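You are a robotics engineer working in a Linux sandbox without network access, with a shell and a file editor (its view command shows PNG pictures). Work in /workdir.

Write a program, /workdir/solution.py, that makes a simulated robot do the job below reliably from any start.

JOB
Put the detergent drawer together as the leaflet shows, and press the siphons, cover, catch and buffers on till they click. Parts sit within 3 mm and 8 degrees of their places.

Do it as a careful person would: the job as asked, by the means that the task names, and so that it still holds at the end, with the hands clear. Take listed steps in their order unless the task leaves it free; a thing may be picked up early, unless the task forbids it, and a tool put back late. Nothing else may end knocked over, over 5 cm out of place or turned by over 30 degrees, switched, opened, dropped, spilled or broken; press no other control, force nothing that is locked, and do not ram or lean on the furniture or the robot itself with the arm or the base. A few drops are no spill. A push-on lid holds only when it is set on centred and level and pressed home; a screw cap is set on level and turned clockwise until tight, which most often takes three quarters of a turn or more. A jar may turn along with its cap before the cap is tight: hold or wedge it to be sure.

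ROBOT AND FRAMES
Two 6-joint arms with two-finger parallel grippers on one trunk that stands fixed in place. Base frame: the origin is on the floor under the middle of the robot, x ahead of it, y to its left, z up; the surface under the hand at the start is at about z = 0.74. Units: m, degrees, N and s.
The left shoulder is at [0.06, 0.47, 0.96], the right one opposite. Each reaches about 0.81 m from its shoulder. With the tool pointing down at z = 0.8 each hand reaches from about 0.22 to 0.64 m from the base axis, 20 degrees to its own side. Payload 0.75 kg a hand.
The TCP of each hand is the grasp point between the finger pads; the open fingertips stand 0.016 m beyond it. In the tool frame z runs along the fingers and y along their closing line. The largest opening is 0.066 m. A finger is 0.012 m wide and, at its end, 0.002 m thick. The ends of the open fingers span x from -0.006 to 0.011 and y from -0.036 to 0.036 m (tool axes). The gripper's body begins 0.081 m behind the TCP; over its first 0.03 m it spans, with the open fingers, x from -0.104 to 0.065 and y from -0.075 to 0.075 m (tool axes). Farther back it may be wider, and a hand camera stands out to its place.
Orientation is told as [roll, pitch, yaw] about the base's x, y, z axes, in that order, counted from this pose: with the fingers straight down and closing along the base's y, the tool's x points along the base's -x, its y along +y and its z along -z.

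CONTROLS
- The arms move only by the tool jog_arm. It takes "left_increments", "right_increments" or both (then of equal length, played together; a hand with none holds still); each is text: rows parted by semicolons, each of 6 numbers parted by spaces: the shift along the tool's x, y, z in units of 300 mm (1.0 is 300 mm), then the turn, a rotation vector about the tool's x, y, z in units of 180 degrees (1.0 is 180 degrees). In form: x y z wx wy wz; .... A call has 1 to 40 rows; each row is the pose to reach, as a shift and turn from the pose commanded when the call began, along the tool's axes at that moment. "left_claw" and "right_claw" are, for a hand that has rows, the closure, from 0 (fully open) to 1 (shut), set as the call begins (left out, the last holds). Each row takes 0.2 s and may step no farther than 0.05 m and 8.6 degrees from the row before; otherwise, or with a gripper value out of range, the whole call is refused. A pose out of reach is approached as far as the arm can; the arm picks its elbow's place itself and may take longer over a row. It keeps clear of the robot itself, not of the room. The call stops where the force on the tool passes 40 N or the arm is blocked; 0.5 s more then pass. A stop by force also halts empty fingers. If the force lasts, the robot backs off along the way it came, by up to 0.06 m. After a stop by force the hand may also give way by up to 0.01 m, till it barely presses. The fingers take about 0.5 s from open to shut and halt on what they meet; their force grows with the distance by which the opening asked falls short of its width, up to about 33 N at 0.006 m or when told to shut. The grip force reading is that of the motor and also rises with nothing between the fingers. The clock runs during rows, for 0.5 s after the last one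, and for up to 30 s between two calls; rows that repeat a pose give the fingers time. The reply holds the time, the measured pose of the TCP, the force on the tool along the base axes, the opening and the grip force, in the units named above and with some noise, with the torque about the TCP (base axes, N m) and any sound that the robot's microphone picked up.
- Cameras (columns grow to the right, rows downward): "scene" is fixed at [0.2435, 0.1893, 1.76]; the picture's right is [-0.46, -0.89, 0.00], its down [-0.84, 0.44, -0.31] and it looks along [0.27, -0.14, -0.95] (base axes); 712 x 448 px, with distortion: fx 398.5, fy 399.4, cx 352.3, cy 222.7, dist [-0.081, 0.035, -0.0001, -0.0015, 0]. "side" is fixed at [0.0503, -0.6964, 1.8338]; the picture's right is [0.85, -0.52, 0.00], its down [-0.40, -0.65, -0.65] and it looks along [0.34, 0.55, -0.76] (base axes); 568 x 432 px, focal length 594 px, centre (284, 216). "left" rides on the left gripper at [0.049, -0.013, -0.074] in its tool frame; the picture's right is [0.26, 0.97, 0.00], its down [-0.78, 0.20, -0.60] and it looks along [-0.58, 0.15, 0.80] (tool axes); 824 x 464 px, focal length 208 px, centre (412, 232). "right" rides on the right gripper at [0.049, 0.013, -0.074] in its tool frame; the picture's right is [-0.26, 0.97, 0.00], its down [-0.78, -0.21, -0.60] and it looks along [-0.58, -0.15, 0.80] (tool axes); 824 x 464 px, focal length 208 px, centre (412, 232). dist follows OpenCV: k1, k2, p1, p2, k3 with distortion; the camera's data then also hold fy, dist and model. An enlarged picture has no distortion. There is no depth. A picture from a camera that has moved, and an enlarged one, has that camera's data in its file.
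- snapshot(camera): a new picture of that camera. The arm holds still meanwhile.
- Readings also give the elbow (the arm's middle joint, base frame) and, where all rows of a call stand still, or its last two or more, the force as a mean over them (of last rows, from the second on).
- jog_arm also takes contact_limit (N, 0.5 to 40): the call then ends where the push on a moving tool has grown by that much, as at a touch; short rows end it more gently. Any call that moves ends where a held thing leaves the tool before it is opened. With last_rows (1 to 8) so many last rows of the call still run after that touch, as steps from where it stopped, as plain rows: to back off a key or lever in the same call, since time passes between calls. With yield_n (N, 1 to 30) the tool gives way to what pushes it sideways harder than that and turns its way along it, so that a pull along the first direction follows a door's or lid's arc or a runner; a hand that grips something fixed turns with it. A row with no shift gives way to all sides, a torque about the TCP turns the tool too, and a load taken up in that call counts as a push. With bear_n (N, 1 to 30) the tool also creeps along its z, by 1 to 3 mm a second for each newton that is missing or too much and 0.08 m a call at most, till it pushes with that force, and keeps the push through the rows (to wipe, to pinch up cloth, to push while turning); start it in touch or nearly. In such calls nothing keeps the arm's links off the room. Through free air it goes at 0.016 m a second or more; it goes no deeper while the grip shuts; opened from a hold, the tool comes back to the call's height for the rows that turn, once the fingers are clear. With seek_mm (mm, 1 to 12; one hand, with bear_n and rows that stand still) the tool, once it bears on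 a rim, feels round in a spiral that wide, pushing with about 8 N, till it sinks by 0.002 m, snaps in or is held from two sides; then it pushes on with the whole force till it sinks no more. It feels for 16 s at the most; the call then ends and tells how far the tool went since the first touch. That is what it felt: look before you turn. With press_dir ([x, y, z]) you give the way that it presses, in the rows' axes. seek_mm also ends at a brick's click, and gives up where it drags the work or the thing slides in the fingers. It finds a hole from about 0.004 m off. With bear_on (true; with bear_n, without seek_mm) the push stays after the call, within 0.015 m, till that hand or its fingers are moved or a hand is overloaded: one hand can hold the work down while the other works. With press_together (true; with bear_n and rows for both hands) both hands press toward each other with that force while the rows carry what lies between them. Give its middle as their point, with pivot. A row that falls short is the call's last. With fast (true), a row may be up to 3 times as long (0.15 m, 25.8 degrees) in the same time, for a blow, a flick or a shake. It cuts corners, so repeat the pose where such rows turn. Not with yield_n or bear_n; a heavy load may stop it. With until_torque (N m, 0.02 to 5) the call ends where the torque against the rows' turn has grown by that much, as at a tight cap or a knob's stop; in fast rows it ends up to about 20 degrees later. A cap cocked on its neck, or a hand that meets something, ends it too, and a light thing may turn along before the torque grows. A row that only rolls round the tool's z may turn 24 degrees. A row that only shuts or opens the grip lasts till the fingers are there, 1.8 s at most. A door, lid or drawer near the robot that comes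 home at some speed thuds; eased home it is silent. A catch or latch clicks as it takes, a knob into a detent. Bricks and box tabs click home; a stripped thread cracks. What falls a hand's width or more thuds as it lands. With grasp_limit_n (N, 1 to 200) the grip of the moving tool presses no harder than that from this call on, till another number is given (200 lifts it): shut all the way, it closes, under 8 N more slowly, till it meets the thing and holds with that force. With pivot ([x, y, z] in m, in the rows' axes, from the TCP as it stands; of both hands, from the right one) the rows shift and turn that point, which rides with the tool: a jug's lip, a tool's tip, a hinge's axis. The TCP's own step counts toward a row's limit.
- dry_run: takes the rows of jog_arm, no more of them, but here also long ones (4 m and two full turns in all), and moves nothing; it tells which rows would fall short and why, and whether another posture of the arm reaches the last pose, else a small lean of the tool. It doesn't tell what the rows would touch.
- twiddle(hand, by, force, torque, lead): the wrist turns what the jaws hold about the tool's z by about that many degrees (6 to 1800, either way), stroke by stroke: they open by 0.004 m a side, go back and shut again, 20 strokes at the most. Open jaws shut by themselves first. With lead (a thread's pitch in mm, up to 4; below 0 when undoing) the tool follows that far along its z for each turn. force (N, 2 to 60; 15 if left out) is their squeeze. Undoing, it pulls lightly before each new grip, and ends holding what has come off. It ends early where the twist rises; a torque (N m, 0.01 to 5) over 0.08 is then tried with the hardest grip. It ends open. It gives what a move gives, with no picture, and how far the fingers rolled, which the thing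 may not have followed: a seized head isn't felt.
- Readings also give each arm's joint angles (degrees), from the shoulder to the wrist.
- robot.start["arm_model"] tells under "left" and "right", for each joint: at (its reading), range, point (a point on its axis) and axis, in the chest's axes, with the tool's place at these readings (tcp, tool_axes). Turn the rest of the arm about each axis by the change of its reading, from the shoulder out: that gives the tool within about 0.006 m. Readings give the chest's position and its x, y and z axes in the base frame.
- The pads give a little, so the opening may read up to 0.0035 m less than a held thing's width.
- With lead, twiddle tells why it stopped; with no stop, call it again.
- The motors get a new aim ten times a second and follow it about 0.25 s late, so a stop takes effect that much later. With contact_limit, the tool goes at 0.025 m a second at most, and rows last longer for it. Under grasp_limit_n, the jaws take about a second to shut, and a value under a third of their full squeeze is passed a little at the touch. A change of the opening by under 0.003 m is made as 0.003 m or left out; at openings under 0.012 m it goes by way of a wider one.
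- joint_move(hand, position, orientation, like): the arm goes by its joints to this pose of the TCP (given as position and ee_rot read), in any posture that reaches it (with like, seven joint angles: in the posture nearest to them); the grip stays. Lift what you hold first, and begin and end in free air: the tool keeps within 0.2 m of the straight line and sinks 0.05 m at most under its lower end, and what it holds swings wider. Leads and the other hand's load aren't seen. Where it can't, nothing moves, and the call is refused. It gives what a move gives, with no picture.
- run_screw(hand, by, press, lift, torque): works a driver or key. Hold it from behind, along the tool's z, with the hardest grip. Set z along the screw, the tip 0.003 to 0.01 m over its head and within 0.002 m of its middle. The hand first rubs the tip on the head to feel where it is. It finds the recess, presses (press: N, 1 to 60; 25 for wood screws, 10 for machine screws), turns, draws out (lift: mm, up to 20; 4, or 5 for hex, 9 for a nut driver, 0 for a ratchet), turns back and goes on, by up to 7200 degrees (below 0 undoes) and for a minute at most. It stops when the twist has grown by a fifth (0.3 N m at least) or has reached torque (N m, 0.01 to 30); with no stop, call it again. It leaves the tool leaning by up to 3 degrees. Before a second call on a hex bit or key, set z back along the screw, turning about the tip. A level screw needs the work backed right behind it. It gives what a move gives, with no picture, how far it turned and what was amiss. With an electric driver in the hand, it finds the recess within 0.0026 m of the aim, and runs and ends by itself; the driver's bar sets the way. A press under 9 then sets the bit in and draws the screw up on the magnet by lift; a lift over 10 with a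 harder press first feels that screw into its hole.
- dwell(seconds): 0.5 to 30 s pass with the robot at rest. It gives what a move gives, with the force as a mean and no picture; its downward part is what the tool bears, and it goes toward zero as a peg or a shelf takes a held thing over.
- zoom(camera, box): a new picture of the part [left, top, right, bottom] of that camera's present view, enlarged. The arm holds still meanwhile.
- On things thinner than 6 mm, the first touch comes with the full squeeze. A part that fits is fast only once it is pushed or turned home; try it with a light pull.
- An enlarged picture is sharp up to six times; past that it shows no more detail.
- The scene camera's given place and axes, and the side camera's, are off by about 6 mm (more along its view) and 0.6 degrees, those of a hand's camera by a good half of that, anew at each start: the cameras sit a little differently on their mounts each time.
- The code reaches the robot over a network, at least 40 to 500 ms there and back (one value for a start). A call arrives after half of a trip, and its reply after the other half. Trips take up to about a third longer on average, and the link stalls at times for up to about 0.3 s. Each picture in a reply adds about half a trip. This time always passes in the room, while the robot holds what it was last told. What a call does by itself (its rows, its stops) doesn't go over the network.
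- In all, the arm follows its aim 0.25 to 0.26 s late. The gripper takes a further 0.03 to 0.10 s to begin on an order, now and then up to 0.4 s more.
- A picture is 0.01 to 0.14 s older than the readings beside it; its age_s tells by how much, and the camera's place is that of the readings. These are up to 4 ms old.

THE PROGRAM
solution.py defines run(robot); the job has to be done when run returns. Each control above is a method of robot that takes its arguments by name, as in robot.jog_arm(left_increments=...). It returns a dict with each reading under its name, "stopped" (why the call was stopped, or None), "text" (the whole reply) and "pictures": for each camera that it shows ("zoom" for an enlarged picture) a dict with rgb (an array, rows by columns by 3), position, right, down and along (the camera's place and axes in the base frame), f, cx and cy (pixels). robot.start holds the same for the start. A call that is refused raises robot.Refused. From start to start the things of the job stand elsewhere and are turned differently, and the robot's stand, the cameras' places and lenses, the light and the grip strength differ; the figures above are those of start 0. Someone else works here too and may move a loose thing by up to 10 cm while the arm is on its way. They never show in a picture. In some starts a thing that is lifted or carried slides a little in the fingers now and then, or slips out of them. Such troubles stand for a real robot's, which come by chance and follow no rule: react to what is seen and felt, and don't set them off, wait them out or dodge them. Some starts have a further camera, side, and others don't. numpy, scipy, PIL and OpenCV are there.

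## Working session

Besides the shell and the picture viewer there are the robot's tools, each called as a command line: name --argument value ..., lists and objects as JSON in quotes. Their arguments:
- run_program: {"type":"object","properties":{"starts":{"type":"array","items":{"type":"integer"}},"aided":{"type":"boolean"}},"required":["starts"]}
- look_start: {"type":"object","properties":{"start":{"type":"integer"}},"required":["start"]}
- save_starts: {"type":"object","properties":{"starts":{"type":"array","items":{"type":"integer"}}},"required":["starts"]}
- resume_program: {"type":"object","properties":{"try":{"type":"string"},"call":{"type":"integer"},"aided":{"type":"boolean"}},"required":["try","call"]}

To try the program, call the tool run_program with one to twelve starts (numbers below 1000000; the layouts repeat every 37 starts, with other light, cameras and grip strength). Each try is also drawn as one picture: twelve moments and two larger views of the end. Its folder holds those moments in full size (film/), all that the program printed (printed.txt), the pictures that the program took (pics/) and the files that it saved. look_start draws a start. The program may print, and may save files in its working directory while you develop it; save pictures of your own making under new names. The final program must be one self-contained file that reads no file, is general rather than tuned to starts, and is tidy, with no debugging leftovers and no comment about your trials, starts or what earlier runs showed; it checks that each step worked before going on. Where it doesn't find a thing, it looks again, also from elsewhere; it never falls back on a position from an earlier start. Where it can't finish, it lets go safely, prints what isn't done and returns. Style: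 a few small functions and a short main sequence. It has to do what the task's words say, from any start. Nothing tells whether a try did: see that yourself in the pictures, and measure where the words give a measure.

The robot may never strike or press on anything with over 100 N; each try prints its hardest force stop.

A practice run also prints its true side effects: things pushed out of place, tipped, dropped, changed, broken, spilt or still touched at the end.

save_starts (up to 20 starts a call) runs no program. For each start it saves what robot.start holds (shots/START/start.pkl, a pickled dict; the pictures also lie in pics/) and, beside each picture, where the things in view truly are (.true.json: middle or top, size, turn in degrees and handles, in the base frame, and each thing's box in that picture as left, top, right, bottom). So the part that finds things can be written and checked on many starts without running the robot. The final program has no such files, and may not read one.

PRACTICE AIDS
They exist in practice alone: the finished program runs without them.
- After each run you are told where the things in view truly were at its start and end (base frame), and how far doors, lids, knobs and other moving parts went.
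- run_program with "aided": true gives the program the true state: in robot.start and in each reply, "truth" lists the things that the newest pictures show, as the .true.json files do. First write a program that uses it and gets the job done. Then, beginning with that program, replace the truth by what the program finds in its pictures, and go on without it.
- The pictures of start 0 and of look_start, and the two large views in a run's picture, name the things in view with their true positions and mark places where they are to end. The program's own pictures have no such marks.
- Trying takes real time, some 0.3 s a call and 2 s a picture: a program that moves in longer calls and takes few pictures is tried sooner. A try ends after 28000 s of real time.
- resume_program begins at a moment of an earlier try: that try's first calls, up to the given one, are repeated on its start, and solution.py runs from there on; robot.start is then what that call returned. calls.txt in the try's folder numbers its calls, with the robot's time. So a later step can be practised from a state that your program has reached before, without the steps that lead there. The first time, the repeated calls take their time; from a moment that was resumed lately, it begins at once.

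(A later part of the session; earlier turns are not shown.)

View /tmp/a.png

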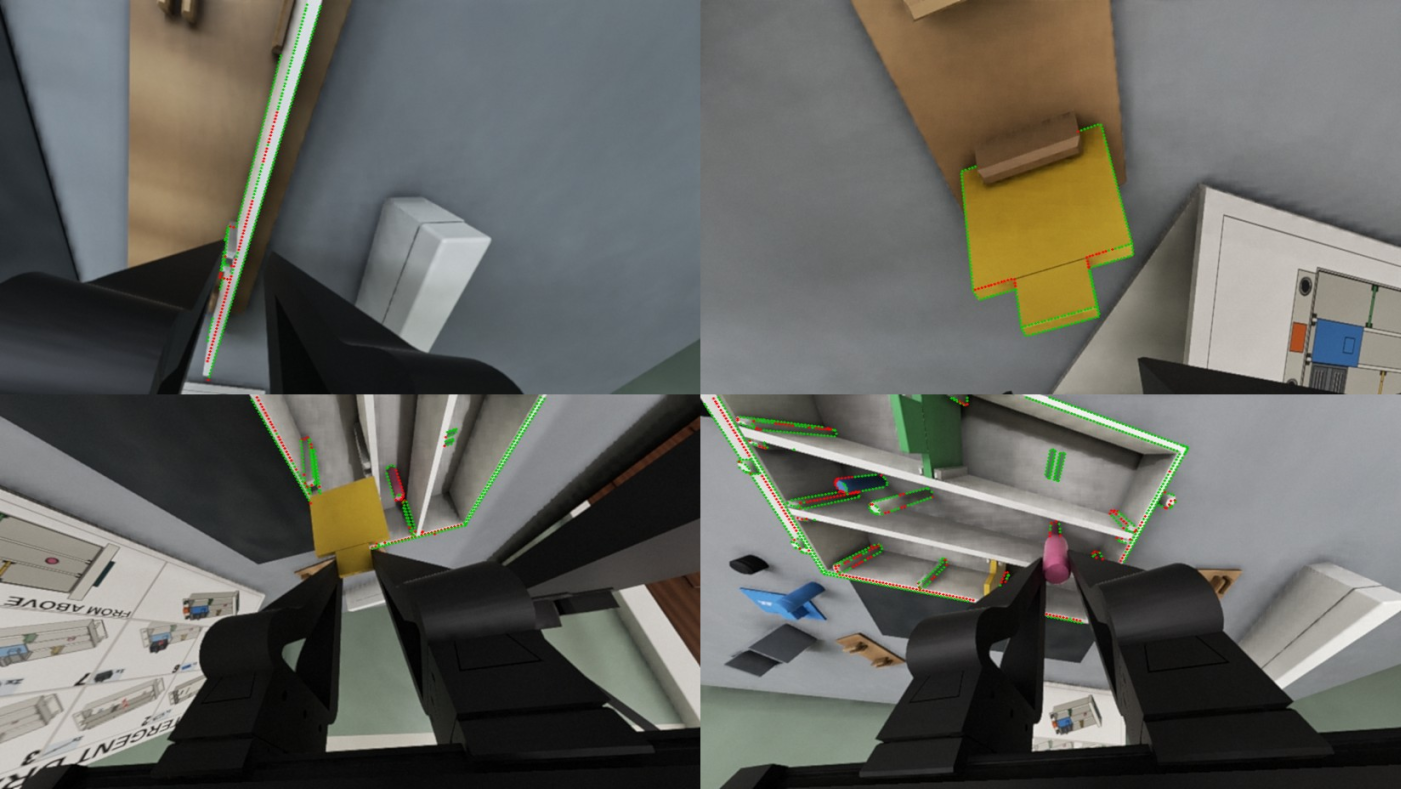

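```bash
cd /workdir && wc -l src/* && cat src/00_head* src/10_shapes* src/20_vision*
```

```text
   70 src/00_head.py
   55 src/10_shapes.py
  188 src/20_vision.py
  130 src/30_things.py
  196 src/40_survey.py
  192 src/50_arm.py
  138 src/60_plan.py
   67 src/70_calibrate.py
  233 src/80_skills.py
 1269 total
"""Assemble the detergent drawer with two arms.

Known shapes are fitted to the edges in the pictures. The scene camera finds the parts; the hand
cameras calibrate the arms on the drawer, and measure each part in the fingers and over its seat.
Lengths are metres unless a name or a comment says mm; poses are 4 x 4 matrices.
"""
import collections
import itertools

import cv2
import numpy as np
from scipy.ndimage import gaussian_filter1d, maximum_filter, maximum_filter1d
from scipy.optimize import least_squares
from scipy.spatial import ConvexHull, cKDTree
from scipy.spatial.transform import Rotation

MM = 0.001
DEG = np.pi / 180
X, Y, Z = np.eye(3)


class Trouble(Exception):
    """A step that did not work."""


# ---------------------------------------------------------------- poses

def rot(vector):
    return Rotation.from_rotvec(vector).as_matrix()


def rotvec(matrix):
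    return Rotation.from_matrix(matrix).as_rotvec()


def pose(position=(0, 0, 0), rotation=np.eye(3)):
    T = np.eye(4)
    T[:3, :3], T[:3, 3] = rotation, position
    return T


def inv(T):
    return pose(-T[:3, :3].T @ T[:3, 3], T[:3, :3].T)


def apply(T, points):
    return np.asarray(points) @ T[:3, :3].T + T[:3, 3]


def unit(v):
    return v / np.maximum(np.linalg.norm(v, axis=-1, keepdims=True), 1e-12)


def nudged(T, step):
    """T shifted by step[:3] and turned about its own origin by step[3:], in the outer axes."""
    return pose(T[:3, 3] + step[:3], rot(step[3:]) @ T[:3, :3])


def shifted(T, shift):
    return pose(T[:3, 3] + shift, T[:3, :3])


def gap(A, B):
    """The step that nudges B onto A."""
    return np.r_[A[:3, 3] - B[:3, 3], rotvec(A[:3, :3] @ B[:3, :3].T)]


def yaw_of(T):
    return np.arctan2(T[1, 0], T[0, 0])


# ---------------------------------------------------------------- shapes

class Solid:
    """A convex solid, from its corner points in mm."""

    def __init__(self, corners, colour, sharp=True):
        self.corners = np.asarray(corners, float) * MM
        self.colour, self.sharp = np.array(colour, float), sharp
        hull = ConvexHull(self.corners)
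        self.planes = hull.equations[np.unique(hull.equations.round(6), axis=0, return_index=True)[1]]
        face, corner = np.nonzero(hull.neighbors > np.arange(len(hull.neighbors))[:, None])
        sides = np.stack([hull.equations[face, :3], hull.equations[hull.neighbors[face, corner], :3]], 1)
        ends = np.stack([hull.simplices[face, (corner + 1) % 3], hull.simplices[face, (corner + 2) % 3]], 1)
        bent = (sides[:, 0] * sides[:, 1]).sum(1) < 1 - 1e-6
        self.ends, self.sides = ends[bent], sides[bent]
        self.centre = (self.corners.min(0) + self.corners.max(0)) / 2
        self.radius = np.linalg.norm(self.corners - self.centre, axis=1).max()

    def outline(self, eye):
        """Corner numbers of the silhouette edges and the sharp edges seen from the eye."""
        facing = np.einsum('nk,nsk->ns', eye - self.corners[self.ends[:, 0]], self.sides) > 0
        crease = self.sharp & ((self.sides[:, 0] * self.sides[:, 1]).sum(1) < 0.6)
        return self.ends[(facing[:, 0] != facing[:, 1]) | (facing.all(1) & crease)]

    def hit(self, eye, rays):
        """Numbers of the rays that meet the solid, how far along, and the normals there."""
        to_centre = self.centre - eye
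        near = np.nonzero(to_centre @ to_centre - (rays @ to_centre) ** 2 < self.radius ** 2)[0]
        slope = rays[near] @ self.planes[:, :3].T + 1e-12
        reach = -(self.planes[:, :3] @ eye + self.planes[:, 3]) / slope
        enter = np.where(slope < 0, reach, -np.inf)
        first = enter.max(1)
        met = (first > 0) & (first < np.where(slope > 0, reach, np.inf).min(1))
        return near[met], first[met], self.planes[enter[met].argmax(1), :3]

    def distance(self, points):
        """A lower bound of the points' distances from the solid; negative inside it."""
        return (points @ self.planes[:, :3].T + self.planes[:, 3]).max(1)


def box(xs, ys, zs, colour, fillet=0):
    corners = np.array(list(itertools.product(xs, ys, zs)), float)
    if not fillet:
        return Solid(corners, colour)
    outward = np.sign(corners - corners.mean(0))
    octant = unit(np.array([v for v in itertools.product(range(4), repeat=3) if sum(v) == 3], float))
    return Solid((corners[:, None] + fillet * outward[:, None] * (octant - 1)).reshape(-1, 3), colour, False)


def lathe(x, y, profile, colour, sharp=True):
    """An upright round solid, from (radius, height) pairs."""
    turns = np.arange(32) * np.pi / 16
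    return Solid([(x + r * np.cos(a), y + r * np.sin(a), z) for r, z in profile for a in turns], colour, sharp)


# ---------------------------------------------------------------- fitting shapes to pictures

class View:
    """A picture without distortion, and the pose of its camera (x right, y down, z along)."""

    def __init__(self, picture, eye=None):
        self.f, self.centre = picture['f'], np.array([picture['cx'], picture['cy']]) - 0.5
        left, _, right = np.linalg.svd(np.c_[picture['right'], picture['down'], picture['along']])
        self.pose = pose(picture['position'], left @ right) if eye is None else eye
        self.rgb = np.ascontiguousarray(picture['rgb'], np.float32)
        self.size = np.array(self.rgb.shape[1::-1])
        self.smooth = cv2.GaussianBlur(self.rgb, (0, 0), 0.7)

    def project(self, points):
        local = apply(inv(self.pose), points)
        return self.centre + self.f * local[..., :2] / np.maximum(local[..., 2:], 1e-3)

    def rays(self, pixels):
        flat = (np.asarray(pixels, float) - self.centre) / self.f
        return unit(flat @ self.pose[:3, :2].T + self.pose[:3, 2])

    def on_level(self, pixels, height):
        rays = self.rays(pixels)
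        return self.pose[:3, 3] + rays * (height - self.pose[2, 3]) / rays[..., 2:]

    def inside(self, pixels, border=0):
        return ((pixels >= border) & (pixels <= self.size - 1 - border)).all(-1)

    def colours(self, pixels):
        grid = pixels.astype(np.float32)
        return cv2.remap(self.smooth, grid[..., 0], grid[..., 1], cv2.INTER_CUBIC, borderMode=cv2.BORDER_REPLICATE)


def cast(things, eye, rays):
    """Depth, plain colour and normal of what the rays meet first among the (solids, pose) pairs."""
    depth = np.full(len(rays), 9.0)
    colour, normal = np.tile(np.array(GREY, float), (len(rays), 1)), np.tile(Z, (len(rays), 1))
    for solids, T in things:
        local_eye, local_rays = apply(inv(T), eye), rays @ T[:3, :3]
        for solid in solids:
            which, reach, normals = solid.hit(local_eye, local_rays)
            nearer = reach < depth[which]
            which = which[nearer]
            depth[which], colour[which], normal[which] = reach[nearer], solid.colour, normals[nearer] @ T[:3, :3].T
    return depth, colour, normal


def edge_points(view, solids, T, spacing):
    """Points along the edges that face the camera, their directions, and each one's share of a pixel spacing."""
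    eye = apply(inv(T), view.pose[:3, 3])
    ends = np.concatenate([solid.corners[solid.outline(eye)] for solid in solids])
    lengths = np.linalg.norm(ends[:, 1] - ends[:, 0], axis=1)
    counts = np.ceil(lengths / (0.25 * MM)).astype(int)
    edge = np.repeat(np.arange(len(ends)), counts)
    along = (np.arange(len(edge)) - np.repeat(np.cumsum(counts) - counts, counts) + 0.5) / counts[edge]
    steps = ((ends[:, 1] - ends[:, 0]) / counts[:, None])[edge]
    points = ends[edge, 0] + steps * (along * counts[edge])[:, None]
    pixels = view.project(apply(T, points))
    runs = view.project(apply(T, points + steps)) - pixels
    seen = view.inside(pixels, 3) & (apply(inv(view.pose) @ T, points)[:, 2] > 0.01)
    walked = np.cumsum(np.linalg.norm(runs, axis=1) * seen) // spacing
    pick = np.nonzero(np.diff(walked, prepend=0))[0]
    return points[pick], pixels[pick], unit(runs[pick])


class Edges:
    """The visible edges of a shape in a view, with how well the picture matches across each of them."""

    def __init__(self, view, solids, T, others, veil, reach, spacing):
        self.view, self.reach = view, reach
        local, pixels, runs = edge_points(view, solids, T, spacing)
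        across = runs[:, ::-1] * [1, -1]
        eye = view.pose[:3, 3]
        rays = view.rays(np.concatenate([pixels + 0.8 * across, pixels - 0.8 * across]))
        depth, colour, normal = (np.stack(np.split(a, 2)) for a in cast([(solids, T)] + others, eye, rays))
        distance = np.linalg.norm(apply(T, local) - eye, axis=1)
        shade = colour * (0.8 + 0.2 * normal[..., 2:])
        contrast = shade[0] - shade[1]
        step = np.abs(depth[0] - depth[1]) > 0.002 + 12 * distance / view.f
        differ = step | (np.abs(colour[0] - colour[1]).sum(1) > 0) | ((normal[0] * normal[1]).sum(1) < 0.8)
        keep = differ & (depth.max(0) > distance - 0.0005 - 2 * distance / view.f)
        keep &= cast(veil, eye, view.rays(pixels))[0] > distance
        self.local, self.pixels, self.across, self.runs = local[keep], pixels[keep], across[keep], runs[keep]
        self.contrast = contrast[keep]
        self.count = keep.sum()
        if self.count:
            self.measure()

    def measure(self):
        offsets = np.arange(-2 * self.reach - 1, 2 * self.reach + 2) / 2
        line = self.pixels[:, None] + offsets[:, None] * self.across[:, None]
        profile = sum(self.view.colours(line + k * self.runs[:, None]) for k in (-1.5, 0, 1.5)) / 3
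        slope = profile[:, 2:] - profile[:, :-2]
        slope /= np.sqrt(profile[:, 1:-1].mean(2, keepdims=True) / 128 + 0.1)
        size = np.linalg.norm(self.contrast, axis=1)
        signed = np.maximum(np.einsum('nsk,nk->ns', slope, unit(self.contrast)), 0)
        unsigned = np.abs(slope.sum(2)) / 3 ** 0.5
        self.plain = size > 120
        self.strength = np.where((size > 40)[:, None], np.maximum(signed, 0.25 * unsigned * ~self.plain[:, None]),
                                 0.6 * unsigned)
        peak = (self.strength >= maximum_filter1d(self.strength, 5, axis=1)) & self.view.inside(line[:, 1:-1], 1)
        peak[:, [0, -1]] = False
        half = np.clip(0.12 * size, 7, 20)[:, None]
        self.merit = peak * self.strength ** 2 / (self.strength ** 2 + half ** 2)
        before, after = np.roll(self.strength, 1, 1), np.roll(self.strength, -1, 1)
        self.places = offsets[1:-1] + 0.25 * (before - after) / np.minimum(before - 2 * self.strength + after, -1e-6)

    def moves(self, T):
        """How far each edge point moves across its edge, in pixels, per nudge of the shape."""
        arms = self.local @ T[:3, :3].T
        local = apply(inv(self.view.pose), arms + T[:3, 3])
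        lean = -(self.across * local[:, :2]).sum(1) / local[:, 2]
        pull = self.view.f / local[:, 2:] * np.c_[self.across, lean] @ self.view.pose[:3, :3].T
        return np.c_[pull, np.cross(arms, pull)]

    def offsets(self, T):
        return ((self.view.project(apply(T, self.local)) - self.pixels) * self.across).sum(1)

    def matches(self, T, width):
        """For each edge point, the way to its likeliest edge in the picture and the trust in that edge."""
        ways = self.places - self.offsets(T)[:, None]
        trust = self.merit * np.exp(-0.5 * np.minimum((ways / width) ** 2, 50))
        best = np.arange(self.count), trust.argmax(1)
        return ways[best], trust[best]


def search(edges, T, spread, rng):
    """The best nudge within the spread (6 x n), by sampling ever more narrowly."""
    moves = np.concatenate([e.moves(T) for e in edges]) @ spread
    merit = np.concatenate([e.merit for e in edges])
    rows = np.arange(len(merit))
    middle = merit.shape[1] // 2
    draws = rng.normal(size=(1500, spread.shape[1]))
    draws[0] = 0
    blur = np.median(np.linalg.norm(moves, axis=1)) / 2.5
    metric = moves.T @ moves / len(moves)
    while True:
        blur = max(blur, 0.8)
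        table = np.minimum(gaussian_filter1d(merit, 2 * blur, axis=1, mode='constant') * 5 * blur, 1)
        table[:, [0, -1]] = table.mean()
        slots = np.clip(np.rint(2 * draws @ moves.T).astype(int) + middle, 0, 2 * middle)
        score = table[rows, slots].mean(1) - 0.004 * (draws ** 2).sum(1)
        best = draws[np.argsort(-score)[:30]]
        if blur == 0.8:
            return spread @ best[0]
        jitter = np.linalg.cholesky(np.linalg.inv(metric * len(metric) / blur ** 2 + 6 * np.eye(len(metric))))
        draws = np.r_[best, np.repeat(best, 20, 0) + rng.normal(size=(600, len(metric))) @ jitter.T]
        blur *= 0.75


class Fit:
    """The pose at which a shape matches the views, starting from a guess with a spread (6 x n).

    others are (solids, pose) pairs that hide the shape or lie behind it; veil are those that only hide it.
    score is the share of the clear edges that were found; information is that of the pictures alone.
    """

    def __init__(self, views, solids, guess, spread, others=(), veil=(), spacing=5, wide=True):
        self.pose, self.score, self.count, self.information = guess, 0, 0, np.zeros((6, 6))
        self.views, self.solids, self.others, self.veil = views, solids, list(others), list(veil)
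        rng = np.random.default_rng(0)
        for narrowing in (1, 0.35)[:2 * wide]:
            edges = self.edges(2 * spacing, 4)
            if edges:
                sizes = np.concatenate([np.linalg.norm(e.moves(self.pose) @ spread, axis=1) for e in edges])
                edges = self.edges(2 * spacing, int(np.clip(3 * narrowing * np.quantile(sizes, 0.8), 5, 70)))
                self.pose = nudged(self.pose, search(edges, self.pose, spread * narrowing, rng))
        for widths in ((2.5, 2, 1.5, 1.5), (1.5, 1, 1, 1)):
            self.last = self.edges(spacing, 6)
            for width in widths if self.last else ():
                self.refine(guess, spread, width)

    def edges(self, spacing, reach):
        found = [Edges(v, self.solids, self.pose, self.others, self.veil, reach, spacing) for v in self.views]
        return [e for e in found if e.count > 3]

    def refine(self, guess, spread, width):
        moves = np.concatenate([e.moves(self.pose) for e in self.last])
        ways, trust = map(np.concatenate, zip(*[e.matches(self.pose, width) for e in self.last]))
        weight = np.where(np.concatenate([e.plain for e in self.last]), 1, 0.4)
        self.score, self.count = trust @ weight / weight.sum(), trust @ weight
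        weight = weight * trust / (1 + self.count / 40) / 0.5 ** 2
        self.information = moves.T @ (moves * weight[:, None])
        pull = moves.T @ (weight * ways) + self.information @ gap(self.pose, guess)
        amounts = np.linalg.solve(spread.T @ self.information @ spread + np.eye(spread.shape[1]), spread.T @ pull)
        self.pose = nudged(guess, spread @ amounts)
```

```bash
cd /workdir && cat src/30_things* src/40_survey*
```

```text
# ---------------------------------------------------------------- the things of the job (mm)

GREY, WHITE, DARK, BLACK = (140, 143, 146), (228, 228, 224), (48, 50, 53), (28, 28, 28)
PINK, BLUE, GREEN, YELLOW = (225, 100, 155), (65, 145, 220), (80, 185, 105), (220, 190, 50)
ORANGE, STEEL, TEAL, WOOD = (245, 140, 50), (125, 129, 134), (25, 70, 72), (150, 112, 72)
TABLE = 0.74
SIDES = (-1, 1)


class Thing:
    """Something on the table. Its origin lies in its underside, which rests base mm above the table.

    Its main colour shows in patches up to patchy mm apart.
    """

    def __init__(self, name, solids, grips=(), turns=1, base=0, patchy=4):
        self.name, self.solids, self.grips, self.turns = name, solids, grips, turns
        self.base, self.patchy = base * MM, patchy * MM
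        self.corners = np.concatenate([solid.corners for solid in solids])
        self.radius = np.linalg.norm(self.corners[:, :2], axis=1).max()
        self.height = self.corners[:, 2].max()
        self.pose = None


class Part(Thing):
    """A thing with a seat (x, y, z, yaw) in the drawer, whose guides it meets at the height entry.

    turns is the number of its turns about z that look alike, 0 if it is round.
    A grip is (x, y, z) of the pinch, the yaw of the closing line, and the width there.
    """

    def __init__(self, name, solids, turns, seat, entry, grips, clicks=False, early=0, **looks):
        super().__init__(name, solids, grips, turns, **looks)
        self.seat = pose(np.array(seat[:3]) * MM, rot(seat[3] * DEG * Z))
        self.entry, self.clicks, self.early = (entry - seat[2]) * MM, clicks, early * MM
        self.seated = False


def rib(middle, span, bottom, top, across=False):
    """A guide rib with a roof-like top, thin along x (or along y, if across)."""
    section = [(middle + side * half, z) for side in SIDES for half, z in ((1.75, bottom), (1.75, top - 1.5), (0.55, top))]
    return Solid([(v, u, z) if across else (u, v, z) for u, z in section for v in span], WHITE)


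def post(x, y, radius, bottom, top, chamfer, colour=WHITE):
    return lathe(x, y, [(radius, bottom), (radius, top - chamfer[1]), (radius - chamfer[0], top)], colour)


def drawer_shape():
    """x points to the drawer's rear, y to its far side."""
    solids = [box((-115, 115), (-70, 70), (0, 4), WHITE), box((-138, -114), (-60, 60), (0, 4.3), WHITE),
              box((114, 141), (-64, 64), (31.4, 35.8), WHITE),
              post(-62, 0, 4.3, 4, 38, (1.1, 2), PINK), post(84, 0, 4.3, 4, 38, (1.1, 2), BLUE),
              post(48, 0, 3.5, 4, 60, (0.9, 1.5))]
    for s in SIDES:
        solids += [box((-115, 115), (s * 70, s * 67.4), (0, 50), WHITE), box((s * 115, s * 112.4), (-70, 70), (0, 50), WHITE),
                   post(-128, s * 45, 4, 4.3, 43.5, (2.2, 3.5)), rib(73 + s * 31.4, (61, 67.4), 4, 48)]
        solids += [rib(-s * 20 + t * 4.1, (s * 61, s * 67.4), 4, 48) for t in SIDES]
        solids += [rib(t * 20 + u * 4.1, (s * 106, s * 112.4), 4, 48, True) for t in SIDES for u in SIDES]
    solids += [post(128, y, 3.5, 35.8, 46, (0.9, 1.6)) for y in (-50, 0, 50)]
    return solids + [box((x - 1.8, x + 1.8), (s * 35, s * 53), (4, 4.1), (100, 105, 112))
                     for x, s in ((-66, 1), (-53.7, -1), (-46.3, -1))]


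def holder_shape(half, slots, clips):
    """A board with slots along x, each between pairs of clips."""
    return [box((-half[0], half[0]), (-half[1], half[1]), (0, 5), WOOD)] + [
        box(clip, (slot + s * 2.45, slot + s * 7), (1, 16), WOOD) for slot in slots for clip in clips for s in SIDES]


def divider(name, y, yaw):
    solids = [box((-111.5, 111.5), (-2, 2), (0, 46), WHITE)] + [rib(20 + s * 4.15, (-7, 0), 0, 43.5) for s in SIDES]
    grips = [(x, 0, 38, 90, 4) for x in (0, -20, -40, 45, -60, 62)]
    return Part(name, solids, 1, (0, y, 4, yaw), 48, grips, base=5)


def gate(name, colour, x, y):
    solids = [box((-22, 22), (-2, 2), (0, 46), colour), box((-10, 10), (-2, 2), (45, 62), colour)]
    return Part(name, solids, 2, (x, y, 4, 90), 48, [(0, 0, 57, 90, 4), (0, 0, 58.5, 0, 20)], base=5)


def siphon(name, colour, x):
    return Part(name, [post(0, 0, 8, 0, 40, (1.2, 2), colour)], 0, (x, 0, 4, 0), 38, [(0, 0, 35, 0, 16)], clicks=True, early=12)


def buffer(name, y):
    return Part(name, [post(0, 0, 9, 0, 16, (1.5, 3), BLACK)], 0, (128, y, 36, 0), 46, [(0, 0, 11.5, 0, 18)], clicks=True)


def parts_in_order():
    """The parts in the order of the leaflet."""
    cover = [box((-38, 38), (-22, 22), (0, 2.5), BLUE), box((-26, -10), (-8, 8), (1, 18), BLUE)]
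    sieve = [box((-29, 29), (-21.5, 21.5), (0, 43), STEEL), box((-4, 4), (-18, 18), (2, 61), STEEL),
             box((-25.8, 25.8), (-18.3, 18.3), (2, 43.05), DARK)]
    front = [box((-11, 11), (-84, 84), (0, 60), WHITE), box((-21, -11), (-40, 40), (39, 47), TEAL),
             box((-11.2, -10), (-66, 66), (12, 30), TEAL)]
    catch = [box((-10, 10), (-14, 14), (0, 17), ORANGE, fillet=1.5)]
    return [divider('far divider', 20, 180), divider('near divider', -20, 0),
            gate('green gate', GREEN, 20, -44.5), gate('yellow baffle', YELLOW, -20, 44.5),
            siphon('pink siphon', PINK, -62), siphon('blue siphon', BLUE, 84),
            Part('cover', cover, 1, (48, 0, 50, 0), 60, [(-18, 0, 14, yaw, 16) for yaw in (0, 90)], clicks=True),
            Part('sieve', sieve, 2, (73, 44.5, 4, 0), 50, [(0, 0, 56, 0, 8)], patchy=16),
            buffer('far buffer', 50), buffer('near buffer', -50),
            Part('catch', catch, 2, (128, 0, 36, 0), 46, [(0, 0, 12, 90, 28)], clicks=True),
            Part('front', front, 1, (-128, 0, 4, 0), 44, [(0, y, 58, 0, 22) for y in (0, -20, 20, -40, 40)])]


class World:
    """All things, each with the pose at which it was last seen."""

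    def __init__(self):
        self.drawer = Thing('drawer', drawer_shape(), [(x, -68.7, 44, 90, 2.6) for x in (-5, -25, 45)], base=3, patchy=14)
        self.mat = Thing('mat', [box((-164.7, 164.7), (-94.7, 94.7), (0, 3), DARK)], turns=2)
        self.holders = [Thing('divider holder', holder_shape((90, 45), (-24, 24), ((-84, -66), (66, 84))), turns=2, patchy=36),
                        Thing('gate holder', holder_shape((28, 45), (-24, 24), ((-15, 15),)), turns=2, patchy=24)]
        self.leaflet = Thing('leaflet', [Solid([(x, y, z) for x, z in ((0, 0), (135, 290), (170, 0)) for y in (-210, 210)], WHITE)])
        self.parts = parts_in_order()
        self.things = [self.leaflet, self.drawer, self.mat] + self.holders + self.parts

    def others(self, *left_out):
        """Solids and poses of the things whose places are known."""
        return [(t.solids, t.pose) for t in self.things if t.pose is not None and t not in left_out]

    def put(self, thing, T):
        """Note a thing's new pose; the parts that sit in the drawer go with it."""
        for part in self.parts if thing is self.drawer else ():
            if part.seated:
                part.pose = T @ inv(thing.pose) @ part.pose
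        thing.pose = T

# ---------------------------------------------------------------- finding things with the scene camera

AREA = (0.26, 0.98), (-0.62, 0.62)
KINDS = {GREY: 0, WHITE: 1, STEEL: 2, DARK: 2, BLACK: 2, TEAL: 2, WOOD: 3, ORANGE: 3, YELLOW: 4, GREEN: 5, PINK: 6, BLUE: 7}
SHADES = {GREY: (0.68, 0.85, 1.05), WHITE: (0.8, 1.1), STEEL: (0.5,), WOOD: (0.5, 0.7, 0.9), YELLOW: (0.55, 0.75, 1)}


def grid(xs, ys, step, height=TABLE):
    return np.stack(np.meshgrid(np.arange(*xs, step), np.arange(*ys, step), [height], indexing='ij'), -1)[:, :, 0]


def spread_of(shift, turn):
    """A spread along the axes, from mm and degrees."""
    return np.diag(np.r_[np.multiply(shift, MM), np.multiply(turn, DEG)])


def kinds_of(rgb):
    """The kinds of the nearest known colours, on a table that looks GREY; hue counts for more than shade."""
    def tones(colours):
        logs = np.log(np.asarray(colours) + 8.0)
        return logs - 0.65 * logs.mean(-1, keepdims=True)

    samples, kinds = zip(*[(np.multiply(colour, shade) + gloss, kind) for colour, kind in KINDS.items()
                           for shade in SHADES.get(colour, (0.6, 0.85))
                           for gloss in ((0, 45) if np.ptp(colour) > 100 and shade > 0.75 else (0,))])
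    return np.array(kinds, np.uint8)[cKDTree(tones(samples)).query(tones(rgb))[1]]


def middle(polygon):
    moments = cv2.moments(polygon)
    return np.array([moments['m10'], moments['m01']], np.float32) / max(moments['m00'], 1e-9)


class TopView:
    """A view of the table laid out flat (x down, y to the right), sorted into kinds of colour."""
    STEP = 1.5 * MM

    def __init__(self, view):
        self.eye, points = view.pose[:3, 3], grid(*AREA, self.STEP)
        pixels = view.project(points)
        rgb, seen = np.maximum(view.colours(pixels), 1), view.inside(pixels)
        x, y = points[..., 0], points[..., 1]
        terms = np.stack([x ** i * y ** j for i in range(3) for j in range(4 - i)], -1)
        bare = seen & (x > 0.3) & (x < 0.8) & (abs(y) < 0.55)
        light = np.median(rgb[bare], axis=0)
        for tolerance in (0.2, 0.12, 0.08, 0.06):
            use = bare & (abs(np.log(rgb / light)).max(-1) < tolerance)
            light = np.exp(terms @ np.linalg.lstsq(terms[use][::7], np.log(rgb[use][::7]), rcond=None)[0])
        self.first, self.kinds = points[0, 0], kinds_of(rgb / light * GREY) * seen

    def place(self, cells):
        return self.first + np.insert(np.asarray(cells, float)[..., ::-1], 2, 0, axis=-1) * self.STEP

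    def outline(self, corners):
        """The polygon of cells that these corner points hide from the camera."""
        rays = corners - self.eye
        shadow = self.eye + rays * (TABLE - self.eye[2]) / rays[:, 2:]
        return cv2.convexHull(((shadow - self.first)[:, 1::-1] / self.STEP).astype(np.float32))

    def erase(self, thing, wholly=False):
        """Rub out what a thing that has been found accounts for."""
        for solid in thing.solids:
            polygon, covered = np.rint(self.outline(apply(thing.pose, solid.corners))).astype(np.int32), np.zeros_like(self.kinds)
            cv2.polylines(cv2.fillConvexPoly(covered, polygon, 1), [polygon], True, 1, 5)
            self.kinds[(covered > 0) & (wholly | (self.kinds == KINDS.get(tuple(solid.colour))))] = 0

    def blobs(self, thing):
        """Outlines of the patches that have the thing's main colour, with gaps of up to thing.patchy closed."""
        size = int(thing.patchy / self.STEP) | 1
        mask = (self.kinds == KINDS[tuple(thing.solids[0].colour)]).astype(np.uint8)
        mask = cv2.morphologyEx(mask, cv2.MORPH_CLOSE, cv2.getStructuringElement(cv2.MORPH_ELLIPSE, (size, size)))
        return cv2.findContours(mask, cv2.RETR_EXTERNAL, cv2.CHAIN_APPROX_NONE)[0]

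    def candidates(self, thing, rest):
        """For each patch, how well the outline of the thing at rest covers it at best, and at what pose."""
        corners = apply(rest, thing.corners[ConvexHull(thing.corners).vertices])
        found = []
        for blob in self.blobs(thing):
            patch = cv2.convexHull(blob).astype(np.float32)
            area, centre = cv2.contourArea(patch), self.place(middle(patch))
            tries = []
            for yaw in np.arange(0, 180, 3) * DEG if area > 8 else ():
                polygon = self.outline(corners @ rot(-yaw * Z) + centre)
                shift, own = middle(patch) - middle(polygon), cv2.contourArea(polygon)
                common = cv2.intersectConvexConvex(patch, polygon + shift)[0]
                tries.append((common / (area + own - common), pose(self.place(middle(patch) + shift), rot(yaw * Z)) @ rest))
            found += sorted(tries, key=lambda pair: -pair[0])[:1]
        return found

    def leaflet_pose(self, leaflet):
        """The pose of the leaflet, from the near edge of the largest white patch."""
        edge = self.place(max(self.blobs(leaflet), key=cv2.contourArea)[:, 0])
        votes = []
        for yaw in np.arange(-30, 30, 0.5) * DEG:
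            depth = edge @ rot(yaw * Z)[:, 0]
            front = depth < np.median(depth)
            counts, bounds = np.histogram(depth[front], np.arange(0, 1.2, 0.004))
            votes.append((counts.max(), yaw, bounds[counts.argmax()] + 0.002))
        _, yaw, foot = max(votes)
        local = edge @ rot(yaw * Z)
        along = local[abs(local[:, 0] - foot) < 0.004, 1]
        return pose(rot(yaw * Z) @ [foot, np.median(along), TABLE], rot(yaw * Z))


def enlarged(robot, camera, eye_pose, points, most):
    """A view of these points by the named camera, which is at eye_pose, enlarged at most so many times."""
    lens = robot.start['pictures'][camera]
    local = apply(inv(eye_pose), points)
    flat = local[:, :2] / np.maximum(local[:, 2:], 0.01)
    squares = np.minimum((flat ** 2).sum(1, keepdims=True), 1.5)
    k1, k2 = lens.get('dist', (0, 0))[:2]
    pixels = [lens['cx'], lens['cy']] + lens['f'] * flat * (1 + k1 * squares + k2 * squares ** 2)
    size = np.array(lens['rgb'].shape[1::-1])
    low, high = np.clip(pixels.min(0), 0, size), np.clip(pixels.max(0), 0, size)
    span = size * np.clip(((high - low) / size).max(), 1 / most, 1)
    corner = np.clip((low + high - span) / 2, 0, size - span)
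    return View(robot.zoom(camera=camera, box=[int(v) for v in (*corner, *(corner + span))])['pictures']['zoom'], eye_pose)


def around(thing, T, margin):
    """The corners of a box round the thing."""
    bounds = np.c_[thing.corners.min(0) - [margin, margin, 0], thing.corners.max(0) + [margin, margin, 0]]
    return apply(T, list(itertools.product(*bounds)))


class Scene:
    """The fixed camera, which finds things on the table."""

    def __init__(self, robot, world):
        self.robot, self.world = robot, world
        self.eye = View(robot.start['pictures']['scene']).pose

    def view(self, points, most=6):
        return enlarged(self.robot, 'scene', self.eye, points, most)

    def guesses(self, thing, T):
        """The poses to try for a thing that seems to be at T: turned about, and set into a holder's slot."""
        for holder in self.world.holders:
            for y in (-0.024, 0.024) if thing.base == holder.solids[0].corners[:, 2].max() and holder.pose is not None else ():
                slot = holder.pose @ pose((0, y, thing.base))
                if np.linalg.norm(slot[:3, 3] - T[:3, 3]) < 0.022:
                    T = slot
        sides = np.ptp(thing.corners, axis=0)[:2]
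        quarters = range(0, 4 // thing.turns, 1 if sides.max() < 1.5 * sides.min() else 2) if thing.turns else (0,)
        return [nudged(T, np.r_[0, 0, 0, k * np.pi / 2 * Z]) for k in quarters]

    def measure(self, thing, T, height=0.7, tilt=0):
        """The best fit of the thing near T, in an enlarged picture."""
        view = self.view(around(thing, T, 0.025))
        turn = min(8, 0.005 / thing.radius / DEG) * (thing.turns > 0)
        spread = spread_of((6, 6, height), (tilt, tilt, turn))
        others = self.world.others(thing)
        return max((Fit([view], thing.solids, guess, spread, others, spacing=4) for guess in self.guesses(thing, T)),
                   key=lambda fit: fit.score * fit.count)

    def search(self, thing, top, **freedom):
        """Find the thing among the patches of the top view; tell whether that worked."""
        thing.pose = None
        for overlap, T in sorted(top.candidates(thing, pose(thing.base * Z)), key=lambda pair: -pair[0])[:3]:
            fit = self.measure(thing, T, **freedom)
            if overlap > 0.15 and fit.score > 0.4:
                thing.pose = fit.pose
                top.erase(thing)
                return True
        return False

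    def top_view(self, ys=(-0.52, 0.54)):
        """The table between these y, without the things whose places are known."""
        top = TopView(self.view([(x, y, TABLE) for x in (0.28, 0.82) for y in ys]))
        for thing in self.world.things:
            if thing.pose is not None:
                top.erase(thing, wholly=thing is self.world.leaflet)
        return top

    def level(self):
        """Correct the camera's pose, so that the drawer lies level at its known height."""
        drawer = self.world.drawer
        if not self.search(drawer, self.top_view(), height=12, tilt=0.6):
            raise Trouble('the drawer is not to be seen')
        level = pose([*drawer.pose[:2, 3], TABLE + drawer.base], rot(yaw_of(drawer.pose) * Z))
        self.eye, drawer.pose = level @ inv(drawer.pose) @ self.eye, level

    def survey(self):
        """Find the things whose places are not known, looking closer for those that do not show at first."""
        world = self.world
        by_size = sorted(world.parts, key=lambda part: -np.ptp(part.corners, axis=0).prod())
        for ys in ((-0.52, 0.54), (-0.6, -0.1), (-0.25, 0.25), (0.1, 0.6)):
            missing = [thing for thing in [world.drawer, world.mat] + world.holders + by_size if thing.pose is None]
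            if missing:
                top = self.top_view(ys)
                if world.leaflet.pose is None:
                    world.leaflet.pose = top.leaflet_pose(world.leaflet)
                    top.erase(world.leaflet, wholly=True)
                for thing in missing:
                    self.search(thing, top)
```

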